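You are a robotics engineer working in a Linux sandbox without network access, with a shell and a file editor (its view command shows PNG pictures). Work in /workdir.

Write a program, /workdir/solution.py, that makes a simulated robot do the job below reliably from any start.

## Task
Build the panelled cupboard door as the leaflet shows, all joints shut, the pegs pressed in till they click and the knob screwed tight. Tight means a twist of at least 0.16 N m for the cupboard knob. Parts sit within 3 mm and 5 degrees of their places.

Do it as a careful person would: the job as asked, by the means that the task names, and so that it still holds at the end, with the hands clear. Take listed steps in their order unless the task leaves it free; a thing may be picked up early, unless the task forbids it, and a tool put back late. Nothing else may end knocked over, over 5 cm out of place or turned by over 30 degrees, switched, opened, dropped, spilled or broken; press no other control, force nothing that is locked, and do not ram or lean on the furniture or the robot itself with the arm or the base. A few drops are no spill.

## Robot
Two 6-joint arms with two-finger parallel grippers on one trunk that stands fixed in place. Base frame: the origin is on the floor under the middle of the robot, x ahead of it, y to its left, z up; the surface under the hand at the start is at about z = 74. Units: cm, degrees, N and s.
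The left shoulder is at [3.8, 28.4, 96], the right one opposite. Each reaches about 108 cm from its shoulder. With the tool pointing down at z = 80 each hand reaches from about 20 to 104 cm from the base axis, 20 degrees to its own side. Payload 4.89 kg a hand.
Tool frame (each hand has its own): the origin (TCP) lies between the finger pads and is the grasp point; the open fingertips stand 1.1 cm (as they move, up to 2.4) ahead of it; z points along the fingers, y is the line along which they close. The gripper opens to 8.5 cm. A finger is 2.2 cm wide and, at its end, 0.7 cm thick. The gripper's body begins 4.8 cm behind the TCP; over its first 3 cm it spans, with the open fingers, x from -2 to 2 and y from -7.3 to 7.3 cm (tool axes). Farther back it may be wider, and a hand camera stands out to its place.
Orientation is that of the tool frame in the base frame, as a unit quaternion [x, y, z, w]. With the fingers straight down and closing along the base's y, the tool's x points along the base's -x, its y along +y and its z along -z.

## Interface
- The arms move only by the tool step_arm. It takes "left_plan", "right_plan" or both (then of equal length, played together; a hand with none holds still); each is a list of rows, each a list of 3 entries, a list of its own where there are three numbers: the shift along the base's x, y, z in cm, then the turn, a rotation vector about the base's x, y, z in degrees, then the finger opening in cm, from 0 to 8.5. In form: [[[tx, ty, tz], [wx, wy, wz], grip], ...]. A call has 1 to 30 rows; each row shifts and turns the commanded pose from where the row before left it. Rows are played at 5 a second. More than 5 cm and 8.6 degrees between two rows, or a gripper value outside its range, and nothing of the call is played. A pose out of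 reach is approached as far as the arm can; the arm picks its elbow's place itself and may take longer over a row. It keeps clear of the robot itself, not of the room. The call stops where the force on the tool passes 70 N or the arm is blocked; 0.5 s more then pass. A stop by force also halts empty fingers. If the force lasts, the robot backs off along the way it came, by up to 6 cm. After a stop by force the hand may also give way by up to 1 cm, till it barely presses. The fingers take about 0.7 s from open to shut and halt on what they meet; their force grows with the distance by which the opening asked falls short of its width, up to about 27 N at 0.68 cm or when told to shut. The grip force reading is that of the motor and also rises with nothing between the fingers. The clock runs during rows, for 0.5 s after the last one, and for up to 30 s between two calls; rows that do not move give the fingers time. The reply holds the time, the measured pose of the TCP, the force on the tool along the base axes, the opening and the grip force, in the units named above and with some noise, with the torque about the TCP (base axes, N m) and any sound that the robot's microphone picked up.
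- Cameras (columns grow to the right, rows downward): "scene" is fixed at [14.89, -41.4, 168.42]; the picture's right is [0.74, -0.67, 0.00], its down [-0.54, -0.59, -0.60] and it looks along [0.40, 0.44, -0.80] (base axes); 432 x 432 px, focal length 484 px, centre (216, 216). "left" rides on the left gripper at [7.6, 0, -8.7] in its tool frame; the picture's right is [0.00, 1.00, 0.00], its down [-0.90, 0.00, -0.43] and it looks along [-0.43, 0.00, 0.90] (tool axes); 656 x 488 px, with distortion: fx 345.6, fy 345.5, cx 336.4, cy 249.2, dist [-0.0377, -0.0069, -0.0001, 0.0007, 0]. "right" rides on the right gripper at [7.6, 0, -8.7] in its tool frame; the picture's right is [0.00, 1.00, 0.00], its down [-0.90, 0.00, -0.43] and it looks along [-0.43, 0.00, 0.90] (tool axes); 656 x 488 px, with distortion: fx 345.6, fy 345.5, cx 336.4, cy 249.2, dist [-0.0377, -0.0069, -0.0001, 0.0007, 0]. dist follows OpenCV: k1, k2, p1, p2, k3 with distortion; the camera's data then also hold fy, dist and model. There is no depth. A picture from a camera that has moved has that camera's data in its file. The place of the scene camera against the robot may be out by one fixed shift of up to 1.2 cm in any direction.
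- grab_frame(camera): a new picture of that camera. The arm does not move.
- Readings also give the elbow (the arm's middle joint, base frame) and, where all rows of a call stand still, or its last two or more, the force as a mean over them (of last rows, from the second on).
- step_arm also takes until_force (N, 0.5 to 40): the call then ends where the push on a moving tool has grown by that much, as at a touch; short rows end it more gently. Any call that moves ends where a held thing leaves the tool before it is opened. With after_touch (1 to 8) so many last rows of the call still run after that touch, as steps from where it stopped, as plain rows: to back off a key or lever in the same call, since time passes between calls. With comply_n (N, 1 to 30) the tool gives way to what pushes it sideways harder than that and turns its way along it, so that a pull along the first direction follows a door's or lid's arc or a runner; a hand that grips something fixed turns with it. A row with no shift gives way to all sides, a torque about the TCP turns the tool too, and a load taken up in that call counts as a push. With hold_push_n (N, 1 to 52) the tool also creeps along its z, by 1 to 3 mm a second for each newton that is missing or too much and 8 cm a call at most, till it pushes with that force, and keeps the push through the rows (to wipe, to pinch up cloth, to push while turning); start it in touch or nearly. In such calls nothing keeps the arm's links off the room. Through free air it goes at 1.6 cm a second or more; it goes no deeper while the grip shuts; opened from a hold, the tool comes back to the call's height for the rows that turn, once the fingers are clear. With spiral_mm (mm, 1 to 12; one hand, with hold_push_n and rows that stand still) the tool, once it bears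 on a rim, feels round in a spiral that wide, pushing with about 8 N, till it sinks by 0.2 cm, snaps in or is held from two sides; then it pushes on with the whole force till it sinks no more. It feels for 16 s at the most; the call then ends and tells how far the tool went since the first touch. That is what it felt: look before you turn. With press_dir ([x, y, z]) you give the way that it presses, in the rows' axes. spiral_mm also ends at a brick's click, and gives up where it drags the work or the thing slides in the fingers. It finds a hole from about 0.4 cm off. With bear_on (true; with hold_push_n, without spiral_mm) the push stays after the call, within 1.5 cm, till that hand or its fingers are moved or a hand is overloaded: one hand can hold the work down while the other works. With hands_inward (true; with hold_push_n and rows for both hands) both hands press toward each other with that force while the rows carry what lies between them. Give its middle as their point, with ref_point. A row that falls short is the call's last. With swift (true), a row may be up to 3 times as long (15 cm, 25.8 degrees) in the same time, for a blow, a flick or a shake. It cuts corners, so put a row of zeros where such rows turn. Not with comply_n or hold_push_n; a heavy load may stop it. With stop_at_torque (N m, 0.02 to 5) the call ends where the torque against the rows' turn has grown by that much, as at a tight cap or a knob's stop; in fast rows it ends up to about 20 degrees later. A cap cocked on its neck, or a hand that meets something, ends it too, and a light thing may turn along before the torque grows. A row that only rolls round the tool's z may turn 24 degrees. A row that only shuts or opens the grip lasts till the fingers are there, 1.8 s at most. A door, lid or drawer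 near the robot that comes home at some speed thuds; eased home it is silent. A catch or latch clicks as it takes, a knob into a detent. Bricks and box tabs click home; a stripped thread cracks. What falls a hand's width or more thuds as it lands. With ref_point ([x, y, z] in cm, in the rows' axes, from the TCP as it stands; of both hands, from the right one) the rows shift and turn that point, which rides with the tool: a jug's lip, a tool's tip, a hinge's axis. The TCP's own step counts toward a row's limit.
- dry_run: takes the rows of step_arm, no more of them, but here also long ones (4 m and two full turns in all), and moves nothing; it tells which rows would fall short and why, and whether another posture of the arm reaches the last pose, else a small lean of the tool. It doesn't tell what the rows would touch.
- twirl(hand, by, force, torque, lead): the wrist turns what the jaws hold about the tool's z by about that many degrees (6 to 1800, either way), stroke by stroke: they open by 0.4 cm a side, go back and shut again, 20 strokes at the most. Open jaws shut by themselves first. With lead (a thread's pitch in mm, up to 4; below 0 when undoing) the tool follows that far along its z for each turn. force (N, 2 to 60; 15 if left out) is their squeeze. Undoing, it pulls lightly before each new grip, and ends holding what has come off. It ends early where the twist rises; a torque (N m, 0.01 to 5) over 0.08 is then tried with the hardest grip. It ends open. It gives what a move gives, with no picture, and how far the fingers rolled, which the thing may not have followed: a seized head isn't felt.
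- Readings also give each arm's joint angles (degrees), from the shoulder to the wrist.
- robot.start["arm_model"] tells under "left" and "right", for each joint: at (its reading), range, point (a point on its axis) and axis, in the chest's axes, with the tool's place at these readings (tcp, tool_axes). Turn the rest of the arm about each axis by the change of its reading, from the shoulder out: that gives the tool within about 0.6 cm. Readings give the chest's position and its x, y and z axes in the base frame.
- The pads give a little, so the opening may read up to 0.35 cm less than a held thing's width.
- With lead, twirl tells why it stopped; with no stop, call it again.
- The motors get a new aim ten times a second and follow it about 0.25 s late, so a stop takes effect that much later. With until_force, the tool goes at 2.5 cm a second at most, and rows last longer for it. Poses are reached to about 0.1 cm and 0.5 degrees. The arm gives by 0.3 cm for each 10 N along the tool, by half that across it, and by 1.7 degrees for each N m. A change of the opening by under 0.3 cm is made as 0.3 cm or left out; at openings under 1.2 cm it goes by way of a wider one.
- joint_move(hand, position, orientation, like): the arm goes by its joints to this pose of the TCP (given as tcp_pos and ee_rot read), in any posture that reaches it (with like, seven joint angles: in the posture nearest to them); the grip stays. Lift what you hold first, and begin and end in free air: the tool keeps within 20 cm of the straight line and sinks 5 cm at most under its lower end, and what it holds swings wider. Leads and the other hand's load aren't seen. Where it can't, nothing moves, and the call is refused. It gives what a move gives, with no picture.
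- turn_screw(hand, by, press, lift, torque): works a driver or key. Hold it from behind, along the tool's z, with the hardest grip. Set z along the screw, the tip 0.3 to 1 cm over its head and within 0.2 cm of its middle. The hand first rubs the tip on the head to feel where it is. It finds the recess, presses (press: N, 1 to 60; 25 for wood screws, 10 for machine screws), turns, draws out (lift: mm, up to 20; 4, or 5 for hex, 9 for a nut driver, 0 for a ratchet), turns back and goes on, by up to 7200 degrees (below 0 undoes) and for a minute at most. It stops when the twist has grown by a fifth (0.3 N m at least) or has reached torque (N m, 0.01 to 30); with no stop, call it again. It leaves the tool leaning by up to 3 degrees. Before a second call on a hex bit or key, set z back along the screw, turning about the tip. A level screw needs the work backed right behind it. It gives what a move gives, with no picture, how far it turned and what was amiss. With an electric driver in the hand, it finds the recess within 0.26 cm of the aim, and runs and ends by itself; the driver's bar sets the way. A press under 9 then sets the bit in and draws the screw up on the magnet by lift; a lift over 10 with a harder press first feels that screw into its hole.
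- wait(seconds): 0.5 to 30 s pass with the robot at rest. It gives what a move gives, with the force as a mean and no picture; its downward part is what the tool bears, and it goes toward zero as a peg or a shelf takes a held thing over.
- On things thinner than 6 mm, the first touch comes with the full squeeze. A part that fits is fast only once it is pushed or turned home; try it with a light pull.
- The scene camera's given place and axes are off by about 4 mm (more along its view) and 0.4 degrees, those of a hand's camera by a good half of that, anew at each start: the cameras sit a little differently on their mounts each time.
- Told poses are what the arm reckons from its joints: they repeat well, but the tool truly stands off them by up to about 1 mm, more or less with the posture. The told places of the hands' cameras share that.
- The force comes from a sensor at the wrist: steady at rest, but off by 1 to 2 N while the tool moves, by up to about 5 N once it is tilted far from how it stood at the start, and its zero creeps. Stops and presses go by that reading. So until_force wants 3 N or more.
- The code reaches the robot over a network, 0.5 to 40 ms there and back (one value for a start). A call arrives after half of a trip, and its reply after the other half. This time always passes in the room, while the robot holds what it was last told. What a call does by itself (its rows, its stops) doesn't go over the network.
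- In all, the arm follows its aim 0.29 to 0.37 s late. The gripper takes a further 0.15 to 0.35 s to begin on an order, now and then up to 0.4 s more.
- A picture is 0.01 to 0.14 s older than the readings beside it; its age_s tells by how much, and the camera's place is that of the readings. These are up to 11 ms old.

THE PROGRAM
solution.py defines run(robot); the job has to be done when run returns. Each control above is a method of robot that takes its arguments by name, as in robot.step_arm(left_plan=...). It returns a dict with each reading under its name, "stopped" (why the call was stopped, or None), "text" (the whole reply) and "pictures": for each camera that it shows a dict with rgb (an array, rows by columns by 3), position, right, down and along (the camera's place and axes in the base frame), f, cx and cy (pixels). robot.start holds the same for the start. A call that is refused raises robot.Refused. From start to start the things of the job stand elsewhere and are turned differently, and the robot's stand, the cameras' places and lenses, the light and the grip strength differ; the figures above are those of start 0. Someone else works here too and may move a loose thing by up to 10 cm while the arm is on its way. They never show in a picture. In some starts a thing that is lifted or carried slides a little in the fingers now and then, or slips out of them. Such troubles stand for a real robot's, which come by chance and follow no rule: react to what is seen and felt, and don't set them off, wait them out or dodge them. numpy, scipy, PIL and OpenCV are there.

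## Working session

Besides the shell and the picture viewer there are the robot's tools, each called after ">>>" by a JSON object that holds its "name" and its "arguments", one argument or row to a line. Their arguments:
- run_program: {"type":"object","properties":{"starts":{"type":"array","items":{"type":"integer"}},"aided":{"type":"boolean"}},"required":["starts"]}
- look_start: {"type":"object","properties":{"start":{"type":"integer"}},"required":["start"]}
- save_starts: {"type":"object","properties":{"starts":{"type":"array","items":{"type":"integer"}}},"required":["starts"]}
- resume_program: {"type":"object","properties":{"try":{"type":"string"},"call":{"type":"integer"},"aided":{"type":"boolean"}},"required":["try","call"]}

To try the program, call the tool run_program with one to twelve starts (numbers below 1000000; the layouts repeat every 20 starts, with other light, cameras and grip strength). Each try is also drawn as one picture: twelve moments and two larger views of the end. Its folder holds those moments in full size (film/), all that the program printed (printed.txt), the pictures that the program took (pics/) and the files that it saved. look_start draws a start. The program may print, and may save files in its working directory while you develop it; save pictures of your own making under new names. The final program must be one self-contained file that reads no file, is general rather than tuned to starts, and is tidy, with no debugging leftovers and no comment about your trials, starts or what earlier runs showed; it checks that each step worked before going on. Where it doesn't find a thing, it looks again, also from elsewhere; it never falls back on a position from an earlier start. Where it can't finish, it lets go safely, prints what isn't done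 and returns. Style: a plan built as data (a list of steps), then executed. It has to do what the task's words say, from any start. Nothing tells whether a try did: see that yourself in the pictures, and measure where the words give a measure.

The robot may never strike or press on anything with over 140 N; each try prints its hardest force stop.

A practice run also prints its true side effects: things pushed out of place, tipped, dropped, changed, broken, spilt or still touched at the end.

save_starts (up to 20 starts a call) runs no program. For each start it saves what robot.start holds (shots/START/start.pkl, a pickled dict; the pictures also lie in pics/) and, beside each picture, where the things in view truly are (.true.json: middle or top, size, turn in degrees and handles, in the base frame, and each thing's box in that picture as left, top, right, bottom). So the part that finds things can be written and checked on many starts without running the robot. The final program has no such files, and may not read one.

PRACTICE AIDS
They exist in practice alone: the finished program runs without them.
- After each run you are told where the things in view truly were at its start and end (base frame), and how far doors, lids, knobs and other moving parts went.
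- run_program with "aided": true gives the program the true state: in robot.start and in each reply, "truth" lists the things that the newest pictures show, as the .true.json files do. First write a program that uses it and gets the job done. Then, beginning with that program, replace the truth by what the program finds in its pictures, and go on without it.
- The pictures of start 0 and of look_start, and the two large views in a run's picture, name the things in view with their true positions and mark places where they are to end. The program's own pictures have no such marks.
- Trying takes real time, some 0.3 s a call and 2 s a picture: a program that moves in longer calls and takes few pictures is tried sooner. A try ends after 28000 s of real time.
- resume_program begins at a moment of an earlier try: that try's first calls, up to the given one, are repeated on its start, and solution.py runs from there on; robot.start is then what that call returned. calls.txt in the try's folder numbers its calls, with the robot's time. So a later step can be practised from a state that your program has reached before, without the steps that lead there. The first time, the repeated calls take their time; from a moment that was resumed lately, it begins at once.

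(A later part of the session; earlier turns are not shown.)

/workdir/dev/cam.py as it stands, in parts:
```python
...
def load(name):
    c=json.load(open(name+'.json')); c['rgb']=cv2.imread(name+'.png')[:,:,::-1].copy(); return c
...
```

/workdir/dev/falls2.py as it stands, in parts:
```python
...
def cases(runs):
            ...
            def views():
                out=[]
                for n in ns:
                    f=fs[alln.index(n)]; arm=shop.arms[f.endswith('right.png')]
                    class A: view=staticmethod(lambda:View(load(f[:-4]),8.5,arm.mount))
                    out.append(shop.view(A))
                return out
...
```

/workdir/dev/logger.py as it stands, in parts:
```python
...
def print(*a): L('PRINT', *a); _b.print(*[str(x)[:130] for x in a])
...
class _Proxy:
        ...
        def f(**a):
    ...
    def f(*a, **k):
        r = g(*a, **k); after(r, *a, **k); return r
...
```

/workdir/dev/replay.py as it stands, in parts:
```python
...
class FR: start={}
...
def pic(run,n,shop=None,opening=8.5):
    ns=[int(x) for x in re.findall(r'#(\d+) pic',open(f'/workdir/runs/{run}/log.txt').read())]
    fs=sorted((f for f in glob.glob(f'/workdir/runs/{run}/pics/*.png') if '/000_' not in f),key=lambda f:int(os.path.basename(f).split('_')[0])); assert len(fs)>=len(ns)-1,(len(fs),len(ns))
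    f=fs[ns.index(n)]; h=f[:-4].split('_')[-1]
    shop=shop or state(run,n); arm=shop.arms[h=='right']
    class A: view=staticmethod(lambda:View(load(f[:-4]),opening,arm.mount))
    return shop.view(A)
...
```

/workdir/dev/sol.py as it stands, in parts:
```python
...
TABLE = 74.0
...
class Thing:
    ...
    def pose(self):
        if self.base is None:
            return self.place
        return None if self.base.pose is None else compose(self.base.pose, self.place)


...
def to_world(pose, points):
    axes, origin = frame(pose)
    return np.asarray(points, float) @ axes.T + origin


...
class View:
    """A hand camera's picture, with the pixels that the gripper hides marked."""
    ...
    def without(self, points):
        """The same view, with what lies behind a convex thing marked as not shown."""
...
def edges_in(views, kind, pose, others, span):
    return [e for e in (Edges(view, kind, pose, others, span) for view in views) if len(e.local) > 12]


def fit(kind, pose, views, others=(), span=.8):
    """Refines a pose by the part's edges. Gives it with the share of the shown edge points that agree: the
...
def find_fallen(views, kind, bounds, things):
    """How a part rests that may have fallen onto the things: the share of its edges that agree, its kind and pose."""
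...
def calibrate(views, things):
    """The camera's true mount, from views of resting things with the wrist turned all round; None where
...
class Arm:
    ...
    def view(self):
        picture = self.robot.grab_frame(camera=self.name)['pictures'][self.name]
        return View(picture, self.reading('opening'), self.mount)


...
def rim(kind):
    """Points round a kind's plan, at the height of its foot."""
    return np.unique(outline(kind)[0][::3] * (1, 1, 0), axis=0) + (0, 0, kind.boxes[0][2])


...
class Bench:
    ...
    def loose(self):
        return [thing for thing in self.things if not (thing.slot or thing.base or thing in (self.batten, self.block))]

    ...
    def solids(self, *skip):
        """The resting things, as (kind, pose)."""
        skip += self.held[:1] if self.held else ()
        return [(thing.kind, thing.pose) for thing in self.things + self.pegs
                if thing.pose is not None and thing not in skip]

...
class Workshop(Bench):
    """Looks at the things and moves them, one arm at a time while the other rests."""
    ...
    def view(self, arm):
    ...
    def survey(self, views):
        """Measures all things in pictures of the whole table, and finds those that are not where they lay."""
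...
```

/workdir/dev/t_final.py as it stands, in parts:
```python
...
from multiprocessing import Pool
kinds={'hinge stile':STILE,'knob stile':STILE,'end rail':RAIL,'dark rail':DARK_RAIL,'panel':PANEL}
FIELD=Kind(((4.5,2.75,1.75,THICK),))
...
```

View /workdir/view/a.png

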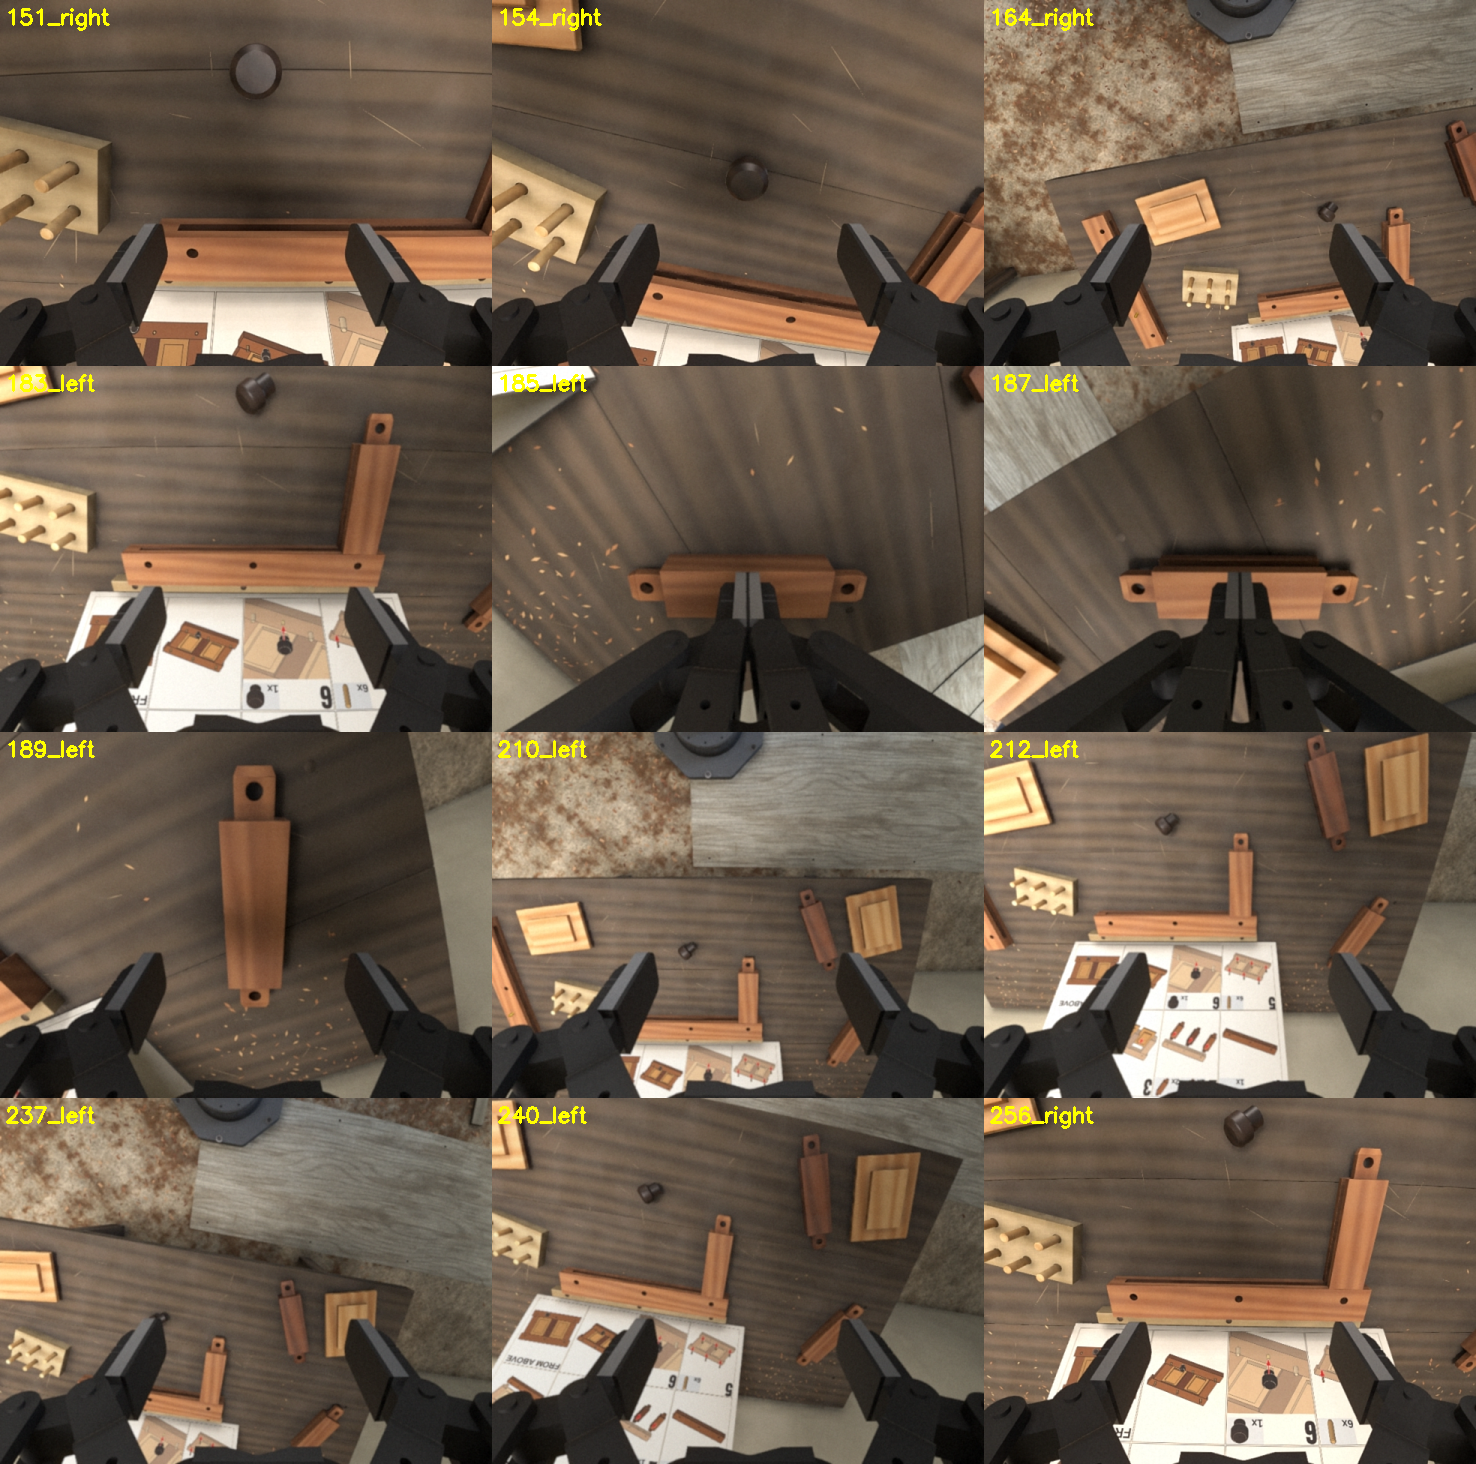

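```bash
cd /workdir; cp solution.py dev/final_053.py; cat > solution.py <<'E'
def run(robot):
    s = robot.start
    print(s['left_tcp_pos'], s['left_ee_rot'], s['left_contact_force'], s['left_moment'], s['left_opening'])
    r = robot.grab_frame(camera='left')
    print([(t['name'], t['centre'], t['yaw'], t['tilt']) for t in r['truth'] if 'rail' in t['name'] or 'hinge' in t['name']])
E
cd dev; cat > t_112.py <<'E'
from replay import *
d='/workdir/runs/053_start112'
fs=sorted((f for f in glob.glob(d+'/pics/*.png') if '/000_' not in f),key=lambda f:int(os.path.basename(f).split('_')[0]))
N=lambda f:int(os.path.basename(f).split('_')[0])
shop=Workshop(FR); M={'left.png':np.zeros(6),'right.png':np.zeros(6)}
def V(f):
    class A: view=staticmethod(lambda:View(load(f[:-4]),8.5,M[f.split('_')[-1]]))
    return shop.view(A)
shop.survey([V(f) for f in fs[:8]])
for hand in M:
    cal=[V(f) for f in fs[8:24] if f.endswith(hand)]; c=np.mean([v.position for v in cal],0)[:2]
    M[hand]=calibrate(cal,[(t.kind,t.pose) for t in shop.loose() if t is not shop.knob and np.linalg.norm(t.pose[:2]-c)<22])
shop.survey([V(f) for f in fs if 164<=N(f)<=180])
part=max((t for t in shop.things if t.name=='end rail'),key=lambda t:t.pose[1]); print(part.pose)
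for lo,hi in ((210,226),(237,253)):
    views=[V(f).without(shop.leaflet.points) for f in fs if lo<=N(f)<=hi]
    _fit=sol.fit
    def spy(k,p,v,o,span):
        r=_fit(k,p,v,o,span)
        if span==.2: print('  ',k.width,round(r[1],2),r[0],[len(e.local) for e in edges_in(v,k,r[0],o,0)])
        return r
    sol.fit=spy; r=sol.find_fallen(views,part.kind,shop.table+((-2,-1),(-2,2)),shop.solids(part)); sol.fit=_fit
    print(lo,r[0],r[1].width,r[2])
E
OMP_NUM_THREADS=1 python3 t_112.py
```

```text
[ 92.04  38.99 154.71]
   4 0.83 [ 92.14  38.92 154.68   0.41   2.64  -3.37] [45, 104, 182, 171, 110]
   4 0.33 [ 91.8   38.94 155.22   2.98   6.86  -3.54] [100, 182, 133, 92]
   4 0.84 [ 92.14  38.92 154.68   0.42   2.59  -3.34] [45, 104, 182, 171, 110]
   4 0.83 [ 92.21  38.97 154.72   0.41   3.93  -4.26] [45, 103, 203, 170, 112]
   4 0.64 [ 92.3   39.02 154.9    0.81   5.72  -8.5 ] [33, 102, 183, 159, 112]
   4 0.83 [ 92.24  39.1  155.03   0.35   6.56  -4.88] [46, 102, 182, 172, 112]
   4 0.83 [ 92.24  39.1  155.03   0.35   6.61  -4.8 ] [46, 102, 182, 172, 112]
   4 0.83 [ 92.22  39.12 155.1    0.35   7.02  -4.6 ] [46, 102, 182, 173, 108]
   4 0.46 [ 92.24  39.06 155.55   0.95  12.16   2.8 ] [50, 101, 180, 173, 104]
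   4 0.7 [ 92.09  39.16 155.23   0.6    9.18  -1.84] [48, 102, 182, 175, 105]
   4 0.31 [ 90.38  38.   152.66   3.81 -42.36  16.41] [13, 107, 175, 127, 73]
   4 0.44 [ 92.37  39.07 154.82   2.12  23.19 -25.49] [29, 100, 173, 127, 110]
   2.7 0.39 [ 91.51  38.47 155.7    0.74   5.3   -0.28] [26, 76, 150, 114, 79]
   2.7 0.38 [ 90.12  38.84 155.38   3.36   1.13  -2.31] [79, 130, 100, 55]
210 0.8355555555555556 4 [ 92.14  38.92 154.68   0.42   2.59  -3.34]
   4 0.82 [ 92.72  40.27 154.02   0.34   4.76  -1.37] [84, 92, 130, 116, 108]
   4 0.7 [ 93.    40.33 154.45   0.77   6.75  -7.86] [82, 93, 130, 113, 107]
   4 0.81 [ 92.72  40.27 154.03   0.33   4.53  -1.28] [84, 92, 129, 116, 109]
   4 0.71 [ 92.87  40.15 153.67   0.7    3.06  -5.5 ] [83, 93, 124, 113, 108]
   4 0.7 [ 93.05  40.27 154.34   1.01   5.66 -10.04] [82, 94, 129, 111, 106]
   4 0.74 [ 92.91  40.45 154.69   0.42   8.75  -4.94] [84, 92, 134, 117, 108]
   4 0.78 [ 92.88  40.48 154.76   0.33   9.15  -3.89] [85, 92, 135, 118, 108]
   4 0.44 [ 92.86  40.4  155.19   0.93  13.63   4.23] [75, 83, 132, 115, 105]
   4 0.44 [ 92.88  40.4  155.23   0.9   13.7    4.28] [76, 83, 132, 115, 105]
   4 0.44 [ 92.79  40.3  155.23   0.97  10.92   5.23] [75, 83, 134, 113, 105]
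   4 0.35 [ 92.38  39.1  150.66   1.49 -38.66  13.31] [83, 87, 115, 104, 65]
   4 0.32 [ 91.84  40.79 153.01   2.99  29.78 -20.17] [83, 89, 115, 97, 105]
   2.7 0.45 [ 92.88  40.26 152.6   -0.97  -7.07   2.22] [59, 67, 99, 88, 84]
   2.7 0.3 [ 92.35  39.45 154.9    2.95   3.2   -0.81] [31, 56, 85, 65, 69]
237 0.8152492668621701 4 [ 92.72  40.27 154.02   0.34   4.76  -1.37]
```

>>> {"name": "resume_program", "arguments": {
  "try": "053_start112",
  "call": 168,
  "aided": true
}}

```text
start 112: the program ran to its end; ended at 294 s after 1 calls; force stops 0; side effects: door rail is still touched; picture: runs/055_start112/film.png
truly, at the start (base frame, cm): hinge stile middle [88.6, 2.9, 75.3], turned -93.0 degrees; knob stile middle [79.7, -37.5, 75.9], turned -173.0 degrees; end rail middle [63.2, 1.4, 75.3], turned 4.0 degrees; dark middle rail middle [66.8, 29.5, 75.3], turned -69.0 degrees; end rail middle [92.1, 39.1, 75.3], turned -115.0 degrees; raised panel middle [72.9, 11.6, 75.3], turned -176.0 degrees; raised panel middle [66.5, -23.8, 75.3], turned -173.0 degrees; joint peg middle [82.0, -17.3, 76.9], turned -105.0 degrees; joint peg middle [81.1, -20.7, 76.9], turned -105.0 degrees; joint peg middle [80.2, -24.2, 76.9], turned -105.0 degrees; joint peg middle [85.5, -18.2, 76.9], turned -105.0 degrees; joint peg middle [84.6, -21.7, 76.9], turned -105.0 degrees; joint peg middle [83.7, -25.1, 76.9], turned -105.0 degrees; cupboard knob middle [76.0, -4.4, 75.6], turned 108.0 degrees; joint peg block middle [82.8, -21.2, 75.0], turned -105.0 degrees
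truly, at the end (base frame, cm): hinge stile middle [89.5, 3.2, 75.3], turned -90.0 degrees; knob stile middle [79.7, -37.5, 75.9], turned -173.0 degrees; end rail middle [81.3, 15.7, 75.3], turned 90.0 degrees; dark middle rail middle [66.8, 29.5, 75.3], turned -69.0 degrees; end rail middle [77.4, -9.4, 75.4], turned -90.0 degrees; raised panel middle [65.1, 40.6, 75.3], turned -75.0 degrees; raised panel middle [66.5, -23.8, 75.3], turned -173.0 degrees; joint peg middle [82.0, -17.3, 76.9], turned -105.0 degrees; joint peg middle [81.1, -20.7, 76.9], turned -105.0 degrees; joint peg middle [80.2, -24.2, 76.9], turned -105.0 degrees; joint peg middle [83.7, -25.1, 76.9], turned -105.0 degrees; cupboard knob middle [70.9, 3.3, 75.4], turned 76.0 degrees; joint peg block middle [82.8, -21.2, 75.0], turned -105.0 degrees; door leaflet middle [103.9, 2.0, 87.3], turned -90.0 degrees
[77.26, -9.42, 77.76] [-0.003, 1.0, 0.0, 0.002] [-0.2, 0.1, 1.3] [-0.03, -0.11, 0.02] 4.0
[('hinge stile', [89.5, 3.2, 75.3], -90.0, 0), ('end rail', [81.3, 15.7, 75.3], 90.0, 0), ('dark middle rail', [66.8, 29.5, 75.3], -69.0, 0), ('end rail', [77.4, -9.4, 75.4], -90.0, 1)]
```

```bash
cd /workdir; cp dev/final_053.py solution.py; md5sum solution.py; cat runs/055_start112/printed.txt; ls runs/055_start112/pics
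```

```text
aa03cc4d97cd9059d52fbe768f3a4937  solution.py
[77.26, -9.42, 77.76] [-0.003, 1.0, 0.0, 0.002] [-0.2, 0.1, 1.3] [-0.03, -0.11, 0.02] 4.0
[('hinge stile', [89.5, 3.2, 75.3], -90.0, 0), ('end rail', [81.3, 15.7, 75.3], 90.0, 0), ('dark middle rail', [66.8, 29.5, 75.3], -69.0, 0), ('end rail', [77.4, -9.4, 75.4], -90.0, 1)]
201_left.json
201_left.png
```

```bash
cd /workdir/dev; cat > t_flat.py <<'E'
from falls2 import *
from multiprocessing import Pool
def one(run):
    out=[]
    for run,n,shop,part,views,truth,got in cases([run]):
        share=float(got.split()[0]); pose=np.array(json.loads(re.search(r'\[.*?\]',got)[0])); edge='EDGE' in got
        if share<.45: continue
        V=[v.without(shop.leaflet.points) for v in views()]
        p,s=fit(part.kind,pose[:3],V,shop.solids(part))
        top=to_world(pose,rim(part.kind))[:,2].max()-TABLE
        out.append(f"{share-s:5.2f} six {share:.2f} flat {s:.2f} top {top:.1f} {'EDGE' if edge else '    '} {run} {part.name:12s}| {truth}")
    return out
if __name__=='__main__':
    runs=[os.path.basename(d) for d in sorted(glob.glob('/workdir/runs/04[134]_start*'))]
    with Pool(2) as p: L=sum(p.map(one,runs,1),[])
    for l in sorted(L,key=lambda l:float(l.split()[0])): print(l)
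E
OMP_NUM_THREADS=1 timeout 560 python3 t_flat.py > flat.txt 2>&1; wc -l flat.txt; awk '$7>=0.6 || $1>0.08' flat.txt | cut -c1-125 | head -70; echo; awk '$7<0.6 && $1<=0.08' flat.txt | wc -l
```

```text
178 flat.txt
 0.09 six 0.90 flat 0.81 top 0.1      041_start68 end rail    | 
 0.10 six 0.92 flat 0.82 top 0.3      041_start60 hinge stile | 
 0.11 six 0.76 flat 0.65 top 1.1      041_start65 panel       | raised panel [46.7, -17.5, 75.7] 141.0 4
 0.12 six 0.96 flat 0.84 top 0.4      044_start61 knob stile  | 
 0.13 six 0.79 flat 0.66 top 0.3      041_start64 knob stile  | 
 0.13 six 0.85 flat 0.72 top 0.4      044_start79 end rail    | 
 0.14 six 0.92 flat 0.78 top 0.4      044_start60 hinge stile | 
 0.15 six 0.93 flat 0.78 top 1.1      044_start75 panel       | raised panel [63.7, 10.5, 75.8] 89.0 5
 0.18 six 0.91 flat 0.73 top 1.0      041_start69 panel       | raised panel [62.6, -2.5, 75.7] 94.0 5
 0.20 six 0.74 flat 0.54 top 1.4      041_start61 panel       | raised panel [69.3, 3.6, 75.8] 58.0 10
 0.20 six 0.70 flat 0.50 top 3.6      044_start79 dark rail   | dark middle rail [71.5, 7.9, 76.7] -35.0 13
 0.22 six 0.96 flat 0.74 top 1.0      041_start71 panel       | cupboard knob [61.4, 14.7, 75.4] 90.0 71
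 0.22 six 0.55 flat 0.33 top 2.2      041_start71 knob stile  | knob stile [53.4, -26.3, 76.2] 114.0 90
 0.23 six 0.54 flat 0.31 top 2.8      041_start70 panel       | raised panel [65.9, 21.0, 77.5] 90.0 6
 0.24 six 0.59 flat 0.35 top 2.4      041_start71 knob stile  | knob stile [53.4, -26.3, 76.2] 114.0 90
 0.24 six 0.57 flat 0.33 top 2.2      041_start71 knob stile  | knob stile [53.4, -26.3, 76.2] 114.0 90
 0.25 six 0.53 flat 0.28 top 1.8      041_start67 knob stile  | knob stile [62.5, -12.2, 76.2] 110.0 90
 0.26 six 0.55 flat 0.29 top 1.8      041_start67 knob stile  | knob stile [62.5, -12.2, 76.2] 110.0 90
 0.27 six 0.57 flat 0.30 top 2.0      041_start71 knob stile  | knob stile [53.4, -26.3, 76.2] 114.0 90
 0.27 six 0.88 flat 0.61 top 1.5      044_start61 panel       | raised panel [70.4, 2.4, 75.8] 51.0 11
 0.28 six 0.58 flat 0.30 top 2.2      041_start71 knob stile  | knob stile [53.5, -26.3, 76.2] 114.0 90
 0.30 six 0.55 flat 0.25 top 0.1 EDGE 041_start61 dark rail   | dark middle rail [63.1, 42.8, 76.0] -90.0 90
 0.30 six 0.55 flat 0.25 top 1.9      041_start67 knob stile  | knob stile [62.5, -12.2, 76.2] 110.0 90
 0.31 six 0.80 flat 0.49 top 2.6      041_start63 dark rail   | dark middle rail [64.3, 21.5, 76.4] -135.0 11
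 0.31 six 0.56 flat 0.25 top 1.8      041_start67 knob stile  | knob stile [62.5, -12.2, 76.2] 110.0 90
 0.32 six 0.84 flat 0.52 top 2.2      041_start63 panel       | raised panel [69.0, 18.7, 76.1] 92.0 18
 0.32 six 0.63 flat 0.31 top 0.1 EDGE 041_start64 dark rail   | dark middle rail [68.6, 28.1, 76.0] -173.0 90
 0.32 six 0.76 flat 0.44 top 4.5      044_start70 panel       | raised panel [58.9, 9.9, 77.0] 91.0 22
 0.33 six 0.57 flat 0.24 top 1.8      041_start67 knob stile  | knob stile [62.5, -12.2, 76.2] 110.0 90
 0.34 six 0.70 flat 0.36 top 0.1 EDGE 041_start64 end rail    | end rail [63.9, 10.2, 76.0] 89.0 90
 0.34 six 0.87 flat 0.53 top 2.2      041_start70 panel       | raised panel [55.7, 26.6, 76.0] 86.0 15
 0.34 six 0.64 flat 0.30 top 0.2 EDGE 044_start73 end rail    | end rail [61.9, -2.0, 76.0] -134.0 90
 0.35 six 0.53 flat 0.18 top 5.1      044_start60 knob stile  | knob stile [63.8, -15.3, 78.2] 136.0 67
 0.35 six 0.81 flat 0.46 top 2.1      044_start61 panel       | raised panel [71.1, 37.8, 76.1] 149.0 8
 0.36 six 0.73 flat 0.37 top 3.5      041_start64 panel       | raised panel [60.8, 21.0, 76.7] -92.0 18
 0.36 six 0.81 flat 0.45 top 4.2      044_start74 dark rail   | dark middle rail [61.5, 11.5, 77.0] -83.0 16
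 0.37 six 0.62 flat 0.25 top 3.7 EDGE 044_start78 hinge stile | hinge stile [54.4, 16.2, 78.4] -102.0 77
 0.38 six 0.67 flat 0.29 top 2.3      041_start61 panel       | raised panel [64.8, 32.0, 76.2] 111.0 21
 0.38 six 0.94 flat 0.56 top 2.0      041_start67 panel       | raised panel [64.0, -12.1, 76.1] -41.0 10
 0.38 six 0.89 flat 0.51 top 2.2      044_start60 panel       | raised panel [70.2, 28.1, 76.2] 131.0 9
 0.38 six 0.76 flat 0.38 top 0.1 EDGE 044_start74 end rail    | end rail [57.1, 27.7, 76.0] -91.0 90
 0.39 six 0.98 flat 0.59 top 1.1      044_start72 knob stile  | knob stile [72.4, -30.6, 76.3] 150.0 12
 0.39 six 0.92 flat 0.53 top 2.3      044_start74 panel       | raised panel [68.2, 16.4, 76.2] 80.0 14
 0.40 six 0.82 flat 0.42 top 3.2      044_start79 panel       | raised panel [69.8, 5.6, 76.5] -59.0 13
 0.41 six 0.57 flat 0.16 top 4.6      044_start60 knob stile  | knob stile [64.2, -14.9, 78.3] 135.0 52
 0.41 six 0.60 flat 0.19 top 4.4      044_start60 knob stile  | knob stile [64.0, -15.0, 78.3] 135.0 54
 0.42 six 0.68 flat 0.26 top 3.5      041_start65 panel       | raised panel [63.7, 9.5, 77.4] 85.0 10
 0.43 six 0.82 flat 0.39 top 4.4      041_start67 panel       | raised panel [78.5, 22.9, 76.9] 141.0 19
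 0.43 six 0.97 flat 0.54 top 1.2      044_start72 knob stile  | knob stile [72.4, -30.5, 76.4] 149.0 13
 0.43 six 0.98 flat 0.55 top 1.3      044_start72 knob stile  | knob stile [72.4, -30.6, 76.4] 150.0 14
 0.44 six 0.83 flat 0.39 top 2.9      041_start64 panel       | raised panel [59.6, 22.4, 76.4] 114.0 12
 0.44 six 0.92 flat 0.48 top 2.2      044_start76 panel       | cupboard knob [54.9, -25.9, 1.4] 152.0 70
 0.45 six 0.84 flat 0.39 top 2.0      044_start63 panel       | raised panel [67.8, 19.8, 76.1] 85.0 17
 0.45 six 0.84 flat 0.39 top 3.5      044_start72 panel       | raised panel [70.5, 23.3, 76.7] -119.0 18
 0.45 six 0.80 flat 0.35 top -0.0 EDGE 044_start78 hinge stile | hinge stile [52.6, 1.9, 76.2] -112.0 90
 0.46 six 0.92 flat 0.46 top 3.7      041_start69 panel       | raised panel [66.0, 18.4, 76.7] -80.0 19
 0.47 six 0.73 flat 0.26 top 2.9      041_start65 panel       | raised panel [56.7, 6.2, 78.0] 93.0 0
 0.49 six 0.87 flat 0.38 top 2.1      041_start69 dark rail   | dark middle rail [68.0, 22.5, 76.2] 118.0 29
 0.49 six 0.92 flat 0.43 top 2.0      044_start72 dark rail   | dark middle rail [70.5, 17.4, 76.1] -18.0 26
 0.50 six 0.84 flat 0.34 top 2.9      041_start70 panel       | raised panel [62.3, 9.6, 78.0] 81.0 0
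 0.51 six 0.83 flat 0.32 top 3.0      044_start72 end rail    | end rail [83.6, 11.2, 78.0] -102.0 0
 0.51 six 0.86 flat 0.35 top 5.0      044_start73 end rail    | end rail [67.5, 12.7, 77.4] 47.0 24
 0.53 six 0.82 flat 0.29 top 0.2 EDGE 041_start70 end rail    | end rail [64.3, 21.4, 76.0] -2.0 90
 0.53 six 0.71 flat 0.18 top 6.4      044_start60 knob stile  | knob stile [64.8, -14.1, 79.0] 133.0 39
 0.53 six 0.98 flat 0.45 top 1.2      044_start72 knob stile  | knob stile [72.3, -30.6, 76.3] 151.0 13
 0.53 six 0.89 flat 0.36 top 2.8      044_start74 end rail    | end rail [63.6, 22.4, 78.0] 88.0 0
 0.54 six 0.68 flat 0.14 top 5.7      044_start60 knob stile  | knob stile [64.5, -14.4, 78.8] 134.0 43
 0.55 six 0.91 flat 0.36 top 2.8      041_start67 end rail    | end rail [73.1, 16.9, 78.0] -87.0 0
 0.55 six 0.80 flat 0.25 top 2.6      044_start77 panel       | raised panel [66.8, 9.2, 78.0] 63.0 0
 0.56 six 0.91 flat 0.35 top 2.3      044_start74 panel       | raised panel [68.4, 16.5, 76.1] 85.0 17

87
```

```bash
cd /workdir && md5sum solution.py dev/final_053.py && wc -l solution.py && ls && ls src dev | head -120
```

```text
aa03cc4d97cd9059d52fbe768f3a4937  solution.py
aa03cc4d97cd9059d52fbe768f3a4937  dev/final_053.py
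1762 solution.py
build.sh
data
dev
devbuild.sh
pics
runs
shots
solution.py
src
start0
view
dev:
a_tmp.py
base.py
brief.sh
cam.py
common.py
e1.py
e2.py
ed.py
ends.py
exp_drop.py
exp_part.py
exp_pegs.py
exp_slip.py
exp_tip.py
exp_underway.py
falls.py
falls2.py
final_053.py
flat.txt
layouts.py
lg.sh
logger.py
m1.py
m2.py
m3.py
peg_states.txt
pegfit.py
pg.sh
replay.py
resbuild.sh
sol.py
src_022
src_038
src_040
src_044
src_052
stats.py
t_112.py
t_72.py
t_a.py
t_att.py
t_att2.py
t_belief.py
t_cal.py
t_d.py
t_d2.py
t_d3.py
t_d4.py
t_d5.py
t_f1.py
t_f2.py
t_f3.py
t_f4.py
t_final.py
t_find.py
t_flat.py
t_groove.py
t_k.py
t_k2.py
t_k3.py
t_k4.py
t_knob.py
t_knobcrop.py
t_lie_data.py
t_lying.py
t_map.py
t_mask.py
t_odd.py
t_odd2.py
t_pegcomp.py
t_pegdata.py
t_pegfit.py
t_pegglob.py
t_pegneg.py
t_pegvar.py
t_plan.py
t_rank.py
t_rank2.py
t_roll.py
t_tip.py
t_top.py
tile.py

src:
10_model.py
20_view.py
30_find.py
35_fit.py
40_arm.py
50_bench.py
60_handling.py
70_steps.py
80_run.py
```

```bash
cd /workdir && sed -n 1,420p solution.py
```

```text
"""Builds the panelled cupboard door against the batten on the table.

Units are cm, degrees and N, in the base frame. A flat pose is (x, y, yaw); that of a part which lies on others goes
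on with its rise over the table and its tilt about the base's x and y. Every part has its long side along its own x
and its groove, if it has just one, on its own +y side.
"""
import copy
import functools
import itertools
import re
from dataclasses import dataclass, replace

import cv2
import numpy as np
from scipy.optimize import least_squares
from scipy.spatial import ConvexHull
from scipy.spatial.transform import Rotation

TABLE = 74.0
THICK = 2.7
HOVER = 6.5
RELEASE = .5
ROUND = 15
SIDE = {'left': 1, 'right': -1}
STILL = (0, 0, 0), (0, 0, 0)


@dataclass(frozen=True, eq=False)
class Kind:
    """The shape and look of a sort of thing, and the ways to hold it across its first box."""
    boxes: tuple                # concentric: half length, half width, bottom, top
    holes: tuple = ()           # x, y, z, radius
    colour: tuple = (0, 0, 0)   # against the table's: log brightness, log red/green, log green/blue
    symmetry: int = 360         # the least turn that leaves it the same
    floors: tuple = (.5,)       # heights for the fingertips, the best first
    shifts: tuple = (0,)        # distances of the grip from the middle
    lean: int = 30              # the most that the tool may lean
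    tilt: float = 0             # how far it has fallen over, head toward -x

    @property
    def half(self):
        return np.max(self.boxes, 0)[:2]

    @property
    def width(self):
        return 2 * self.boxes[0][1]

    @property
    def middle(self):
        return np.array([0, 0, TABLE + np.mean(self.boxes[0][2:])])


def peg_kind(tilt, level):
    """A peg that has fallen over so far, with its lowest point on a level. It is held toward its upper end."""
    c, s = abs(np.cos(np.radians(tilt))), np.sin(np.radians(tilt))
    rise = 2.15 * c + .45 * s
    floor = level + rise + .55 * c - .35 * s
    return Kind(((2.15 * s + .45 * c, .45, level, level + 2 * rise),), symmetry=360 if tilt else ROUND,
                floors=(floor - .2, floor, floor + .15, floor + .3) if tilt % 90 else (floor,),
                lean=70 if tilt else 35, tilt=tilt,
                shifts=(0, -1.2, 1.2) if tilt == 90 else (1.2 * s * np.sign(tilt - 90),))


def edgewise(kind):
    """A rail or stile that stands on a long edge, with its top toward +y."""
    half = kind.half[1]
    boxes = tuple((x, (top - bottom) / 2, half - y, half + y) for x, y, bottom, top in kind.boxes)
    return replace(kind, boxes=boxes, holes=(), floors=(2 * half - 1.5,), lean=0)


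STILE = Kind(((15.5, 2.2, 0, THICK),), tuple((x, .7, THICK, .46) for x in (-12.5, 0, 12.5)), (.4, .23, .19),
             floors=(.5, 2), shifts=(0, 2, -2, 3.6, -3.6), lean=20)
RAIL = Kind(((6, 2, 0, THICK), (8.8, 1.2, .92, 1.78)), tuple((x, 0, 1.78, .515) for x in (-7.5, 7.5)), (.38, .24, .18),
            floors=(.5, 1.95), shifts=(0, 2, -2, 3.6, -3.6))
DARK_RAIL = replace(RAIL, colour=(.15, .23, .07), symmetry=180)
PANEL = Kind(((4.5, 2.75, 0, THICK), (6.7, 4.85, .95, 1.75)), (), (.7, .11, .22), 180, (1.8,), (0, 2, -2), 0)
BLOCK = Kind(((5.4, 3.6, 0, 2),), (), (.6, 0, .12), lean=0)
BATTEN = Kind(((17, .8, 0, 1.8),), tuple((x, 0, 1.8, .35) for x in (-14, 0, 14)), (.5, 0, .12))
KNOB = Kind(((1.5, 1.5, 0, 3.2),), symmetry=ROUND, floors=(1.5,), lean=35)
UPENDED_KNOB = replace(KNOB, floors=(.4,), tilt=180)
LYING_KNOB = Kind(((1.6, 1.5, 0, 2.9),), floors=(.4,), shifts=(-.6,), lean=70, tilt=90)
SEATED_KNOB = Kind(((1.5, 1.5, 3.3, 6.5),), symmetry=ROUND, floors=(4.5,), lean=0)
SOCKET = .8  # the level of a peg's tip in the block
PEG, PRESSED_PEG, STANDING_PEG, LYING_PEG = peg_kind(0, SOCKET), peg_kind(0, .35), peg_kind(0, 0), peg_kind(90, 0)
PEG_HEAD = replace(PEG, boxes=((0, 0, 0, 0),), floors=(4.75,))  # for the shut fingers
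ENDWISE_PEGS = {90 + skew: Kind(((.45, 2.15, 0, .9),), symmetry=180, floors=(.1,), shifts=(0, shift, -shift), lean=0)
                for size, shift in ((0, .85), (8, .7), (16, .45), (24, .25)) for skew in (size, -size)}  # by their turn
STUD = np.array([6.2, -.2, 3.8])
PEG_SPOTS = [(x, y, 0) for y in (1.8, -1.8) for x in (3.6, 0, -3.6)]


@dataclass(frozen=True)
class Slot:
    """A part's place in the door, and the length of the lane along which it slides there. The door's origin
    lies on the batten's face, and its x points away from the robot."""
    name: str
    part: str
    place: tuple
    lane: float


SLOTS = (Slot('hinge stile', 'hinge stile', (-2.2, 0, 90), 2.5),
         Slot('left rail', 'end rail', (-10.4, 12.5, 180), 4),
         Slot('right rail', 'end rail', (-10.4, -12.5, 0), 4),
         Slot('middle rail', 'dark rail', (-10.4, 0, 0), 4),
         Slot('left panel', 'panel', (-10.4, 6.25, 0), 16),
         Slot('right panel', 'panel', (-10.4, -6.25, 0), 16),
         Slot('knob stile', 'knob stile', (-18.6, 0, -90), 5.5))


@dataclass(eq=False)
class Thing:
    """Lies at its place on the table, or at that place on its base; the place is None while it is not known."""
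    name: str
    kind: Kind
    place: tuple = None
    base: 'Thing' = None
    slot: Slot = None
    groove_seen: bool = False

    @property
    def pose(self):
        if self.base is None:
            return self.place
        return None if self.base.pose is None else compose(self.base.pose, self.place)


class Trouble(Exception):
    """A step did not work; the text says what was seen or felt."""


# ---------------------------------------------------------------- geometry

def wrap(angle, period=360):
    return (angle + period / 2) % period - period / 2


def turn(yaw):
    c, s = np.cos(np.radians(yaw)), np.sin(np.radians(yaw))
    return np.array([[c, -s, 0], [s, c, 0], [0, 0, 1]])


def frame(pose):
    """A pose's axes and origin."""
    if len(pose) == 3:
        return turn(pose[2]), (pose[0], pose[1], TABLE)
    tilt = Rotation.from_rotvec((*pose[4:], 0), degrees=True).as_matrix()
    return tilt @ turn(pose[2]), (pose[0], pose[1], TABLE + pose[3])


def to_world(pose, points):
    axes, origin = frame(pose)
    return np.asarray(points, float) @ axes.T + origin


def to_local(pose, points):
    axes, origin = frame(pose)
    return (np.asarray(points, float) - origin) @ axes


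def compose(pose, offset):
    x, y, z = to_world(pose, (offset[0], offset[1], 0))
    return np.array([x, y, wrap(pose[2] + offset[2]), z - TABLE, *pose[4:]])[:len(pose)]


def relative(pose, other):
    return np.append(to_local(pose, frame(other)[1])[:2], wrap(other[2] - pose[2]))


def unit(vectors):
    return vectors / (np.linalg.norm(vectors, axis=-1, keepdims=True) + 1e-9)


def corners(xs, ys, zs):
    return np.array(list(itertools.product(xs, ys, zs)), float)


def fingertip(opening):
    """How far the fingertips stand ahead of the TCP."""
    return 2.4 - .956 * (5.69 - np.sqrt(5.715 ** 2 - (opening / 2 - .52) ** 2))


# ---------------------------------------------------------------- pictures

CAMERA_AT = np.array([7.6, 0, -8.7])
CAMERA_AXES = np.array([[0, 1, 0], [-.903, 0, -.43], [-.43, 0, .903]])


class View:
    """A hand camera's picture, with the pixels that the gripper hides marked."""

    def __init__(self, picture, opening, mount):
        self.rgb = picture['rgb'].astype(np.float32)
        self.told = np.array(picture['position']), np.array([picture[k] for k in ('right', 'down', 'along')])
        self.focal = np.array([picture['f'], picture.get('fy', picture['f'])])
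        self.centre = np.array([picture['cx'], picture['cy']])
        self.dist = picture.get('dist', (0,) * 5)
        self.set_mount(mount)
        self.open_pixels = self.gripper_mask(opening, mount)
        self.red = cv2.GaussianBlur(self.rgb[..., 0] - .4 * self.rgb[..., 2], (0, 0), .8)
        self.log = np.log(cv2.GaussianBlur(self.rgb, (0, 0), .9) + 1)
        self.tint = None

    def set_mount(self, mount):
        """Corrects the told place by a shift and a rotation vector in the camera's own axes."""
        position, axes = self.told
        self.position = position + mount[:3] @ axes
        self.axes = Rotation.from_rotvec(mount[3:], degrees=True).as_matrix().T @ axes

    def lens(self, rays):
        x, y = np.moveaxis(rays[..., :2] / np.maximum(rays[..., 2:], 1e-3), -1, 0)
        k1, k2, p1, p2, k3 = self.dist
        r2 = np.minimum(x * x + y * y, 2)
        scale = 1 + r2 * (k1 + r2 * (k2 + r2 * k3))
        bent = np.stack([x * scale + 2 * p1 * x * y + p2 * (r2 + 2 * x * x),
                         y * scale + 2 * p2 * x * y + p1 * (r2 + 2 * y * y)], -1)
        return np.clip(bent * self.focal + self.centre, -5000, 5000)

    def project(self, points):
        return self.lens((points - self.position) @ self.axes.T)

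    def gripper_mask(self, opening, mount):
        mask = np.full(self.rgb.shape[:2], 1, np.uint8)
        half, tip = opening / 2, fingertip(opening)
        finger = corners((-1.3, 1.3), (half - .15, half + 1.4), (tip - 4.5, tip + .2))
        links = np.vstack([corners((-2, 2), (half - .2, half + 2.6), (tip - 3.9,)),
                           corners((-2, 2), (1.2, 8), (-6.2,))])
        palm = corners((-2, 2), (0, 5), (-7.5, -5.3))
        for body, side in itertools.product((finger, links, palm), (1, -1)):
            rays = (body * (1, side, 1) - CAMERA_AT) @ CAMERA_AXES.T - mount[:3]
            cv2.fillConvexPoly(mask, cv2.convexHull(self.lens(rays).astype(np.int32)), 0)
        mask[:2] = mask[-2:] = mask[:, :2] = mask[:, -2:] = 0
        return mask

    def sample(self, image, points):
        """The image's values at points in the room, and whether the picture shows them."""
        shape, count = points.shape[:-1], points.size // 3
        uv = np.zeros((count // 512 + 1, 512, 2), np.float32)
        uv.reshape(-1, 2)[:count] = self.project(points.reshape(-1, 3))
        values = cv2.remap(image, uv, None, cv2.INTER_LINEAR, borderMode=cv2.BORDER_REPLICATE)
        shown = cv2.remap(self.open_pixels, uv, None, cv2.INTER_NEAREST).ravel()[:count] > 0
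        return values.reshape(-1, *image.shape[2:])[:count].reshape(shape + image.shape[2:]), shown.reshape(shape)

    def change(self, points, steps):
        """How much the colour differs between a step before and a step behind each point, up to 1."""
        ahead, behind = (self.sample(self.log, points + way * steps)[0] for way in (1, -1))
        return np.tanh(np.linalg.norm(ahead - behind, axis=-1) / .2)

    def set_tint(self, bare_points):
        """Expresses the picture's colours against the table's, read at points that are mostly bare table."""
        red, green, blue = np.moveaxis(self.log, -1, 0)
        tint = np.dstack([self.log.mean(2), red - green, green - blue])
        values, shown = self.sample(tint, bare_points)
        self.tint = tint - np.median(values[shown] if shown.sum() > 20 else tint[self.open_pixels > 0], 0)
        clipped = self.rgb[..., 0] > 245
        self.tint[clipped, 1] = np.maximum(self.tint[clipped, 1], self.tint[clipped, 2] / 2)

    def without(self, points):
        """The same view, with what lies behind a convex thing marked as not shown."""
        view = copy.copy(self)
        ahead = points[(points - self.position) @ self.axes[2] > 2]
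        if len(ahead) > 2:
            hull = cv2.convexHull(self.project(ahead).astype(np.int32))
            view.open_pixels = cv2.fillConvexPoly(self.open_pixels.copy(), hull, 0)
        return view


def grid(xs, ys, z):
    x, y = np.meshgrid(xs, ys, indexing='ij')
    return np.dstack([x, y, np.full(x.shape, z)])


class Chart:
    """The views' colours on a level plane, seen from above: the median over the views that show a cell."""

    def __init__(self, views, bounds, height, cell=.4):
        self.cell = cell
        self.points = grid(np.arange(*bounds[0], cell), np.arange(*bounds[1], cell), TABLE + height)
        layers, shown = map(np.array, zip(*(view.sample(view.tint, self.points) for view in views)))
        layers = np.sort(np.where(shown[..., None], layers, 9), 0)
        count = shown.sum(0)[None, ..., None]
        self.tint = sum(np.take_along_axis(layers, np.maximum(count - k, 0) // 2, 0)[0] for k in (0, 1)) / 2
        self.shown = shown.any(0).astype(np.float32)

    def like(self, colour, spread=(.28, .07, .07)):
        return np.exp(-.5 * (((self.tint - colour) / spread) ** 2).sum(-1)).astype(np.float32) * self.shown

    def match(self, kind, likeness, yaws=range(0, 180, 5), prior=0):
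        """The pose at which the kind's outline best encloses alike cells and no more, and its score up to 1."""
        reach = int((np.hypot(*kind.half) + 1.6) / self.cell)
        steps = np.arange(-reach, reach + 1) * self.cell
        best = (-9, None)
        for yaw in yaws:
            distance = outside(kind, grid(steps, steps, 0) @ turn(yaw))
            means = []
            for kernel in (np.clip(.5 - distance / self.cell, 0, 1), (distance > .5) & (distance < 1.6)):
                kernel = (kernel / kernel.sum()).astype(np.float32)
                total, seen = (cv2.filter2D(layer, -1, kernel, borderType=cv2.BORDER_CONSTANT)
                               for layer in (likeness, self.shown))
                means.append(total / np.maximum(seen, .6))
            score = means[0] - means[1] + prior
            peak = np.unravel_index(score.argmax(), score.shape)
            if score[peak] > best[0]:
                best = (float(score[peak]), np.append(self.points[peak][:2], yaw))
        return best


def outside(kind, local):
    """How far points lie outside the kind's plan; negative inside."""
    x, y = abs(local[..., 0]), abs(local[..., 1])
    if kind.symmetry == ROUND:
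        return np.hypot(x, y) - kind.half[0]
    return np.min([np.maximum(x - box[0], y - box[1]) for box in kind.boxes], 0)


def find_batten(views):
    """The pale bar that runs across the table with the white leaflet right behind it."""
    chart = Chart(views, ((50, 115), (-50, 50)), 1.8, 1 / 3)
    white = ((chart.tint[..., 0] > .4) & (chart.tint[..., 1:].sum(-1) < 0)).astype(np.float32)
    backed = cv2.blur(np.roll(white, -12, 0) - np.roll(white, 6, 0), (100, 3))
    score, pose = chart.match(BATTEN, chart.like(BATTEN.colour, (.35, .07, .08)), range(84, 97, 2), .4 * backed)
    return pose if score > .4 else None


def find_table(views, batten):
    """The table top's bounds, ((front, back), (right, left)), measured outward from the batten."""
    chart = Chart(views, ((batten[0] - 50, batten[0] + 35), (batten[1] - 65, batten[1] + 65)), 0, .5)
    wooden = chart.tint[..., 1:].sum(-1) > .1
    bare = (chart.like((0, 0, 0), (.3, .04, .05)) - .35) * chart.shown * ~wooden
    x, y = chart.points[:, 0, 0] - batten[0], chart.points[0, :, 1] - batten[1]

    def edge(profile, at, way):
        order = np.flatnonzero(at * way > 0)[::way]
        return at[order[np.cumsum(profile[order]).argmax()]]

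    sides = [edge(bare[(x > -30) & (x < 15)].sum(0), y, way) for way in (-1, 1)]
    flanks = (y > sides[0]) & (y < sides[1]) & (abs(y) > 30)
    return np.array([[edge(bare[:, flanks].sum(1), x, way) for way in (-1, 1)], sides]) + batten[:2, None]


def find_leaflet(views, batten):
    """The corners of the wedge that the leaflet fills, from the white strip at its foot behind the batten."""
    chart = Chart(views, ((batten[0] + 3.5, batten[0] + 5.5), (batten[1] - 45, batten[1] + 45)), 2, .5)
    white = ((chart.tint[..., 0] > .4) * chart.shown).mean(0)
    middle = chart.points[0, np.convolve(white, np.ones(84), 'same').argmax(), 1]
    profile = ((1, 0), (3, 2), (20.5, 27), (22, 27), (22, 0))
    return np.array([(batten[0] + x, middle + y, TABLE + z) for x, z in profile for y in (-22, 22)])


BLOOM = .035  # how far beyond its true place a bright edge shows


def outline(kind):
    """Points on the kind's level edges, and at each the way in which the picture should turn darker."""
    points, ways = [], []
    for *half, bottom, top in kind.boxes:
        for axis, sign, z in itertools.product((0, 1), (1, -1), (bottom, top)):
            run = half[1 - axis] - .3
            way = np.eye(3)[axis] * sign
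            for along in np.linspace(-run, run, int(run * 4) + 2):
                points.append(way * half[axis] + np.eye(3)[1 - axis] * along + (0, 0, z))
                ways.append(way)
    for *centre, radius in kind.holes:
        for way in (turn(angle)[:, 0] for angle in range(0, 360, 20)):
            points.append(centre + way * radius)
            ways.append(-way)
    return np.array(points), np.array(ways)


def covered(points, eye, things):
    """Which points lie in or behind one of the things, given as (kind, pose)."""
    hidden = np.zeros(len(points), bool)
    for kind, pose in things:
        start = to_local(pose, points)
        ray = to_local(pose, eye) - start + 1e-9
        for x, y, bottom, top in kind.boxes:
            cuts = (np.array([(-x, -y, bottom - .01), (x, y, top + .01)])[:, None] - start) / ray
            hidden |= np.maximum(cuts.min(0).max(1), 0) < cuts.max(0).min(1)
    return hidden


class Edges:
    """How sharply one view turns darker across a part's expected edges, where no other part lies before or behind."""

    def __init__(self, view, kind, pose, others, span):
        self.view = view
        local, ways = outline(kind)
        local = local + ways * BLOOM
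        points, across = to_world(pose, local), ways @ frame(pose)[0].T
        self.pixel = np.linalg.norm(points.mean(0) - view.position) / view.focal[0]
        self.steps = np.arange(-int(span / self.pixel) * 2 - 8, int(span / self.pixel) * 2 + 9) * self.pixel / 2
        values, shown = view.sample(view.red, points[:, None] + across[:, None] * self.steps[:, None])
        beside = points + across * .15 + np.outer(local[:, 2] > 0, (0, 0, .03))
        sight = beside - view.position
        depth = np.minimum(np.where((sight * across).sum(1) < 0, .3, 1.05), local[:, 2])
        backdrop = beside - sight * (depth / sight[:, 2])[:, None]
        keep = (shown[:, abs(self.steps) < 3 * self.pixel].all(1) & ~covered(beside, view.position, [(kind, pose)])
                & ~covered(backdrop, view.position, others))
        drop = -np.gradient(values, axis=1) * 2 / (values + 15)
        self.strength = (np.tanh(np.maximum(drop, 0) / .15) * shown)[keep]
        self.local, self.ways, self.points, self.across = local[keep], ways[keep], points[keep], across[keep]

    def score(self, moves):
        """The summed strength for each small move (dx, dy, dyaw) of the part in its own axes."""
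        lever = np.radians(self.local[:, 0] * self.ways[:, 1] - self.local[:, 1] * self.ways[:, 0])
        shift = moves @ np.column_stack([self.ways[:, :2], lever]).T
        index = np.clip(np.rint((shift - self.steps[0]) * 2 / self.pixel), 0, len(self.steps) - 1).astype(int)
        return self.strength[np.arange(len(self.local)), index].sum(1)

    def lock(self):
        """Notes where in the picture the nearest real edge runs, and how clear it is."""
        near = self.strength * np.exp(-.5 * (self.steps / self.pixel / 2.5) ** 2)
        peak = self.steps[near.argmax(1)]
        mass = (self.strength * (abs(self.steps - peak[:, None]) < 2.1 * self.pixel)) ** 3 + 1e-12
        shift = mass @ self.steps / mass.sum(1)
        self.weight = near.max(1)
        self.found = self.view.project(self.points + self.across * shift[:, None])
        tangent = self.view.project(self.points + np.cross(self.across, (0, 0, .05))) - self.view.project(self.points)
        self.normal = tangent[:, ::-1] * (1, -1) / np.linalg.norm(tangent, axis=1, keepdims=True)
```

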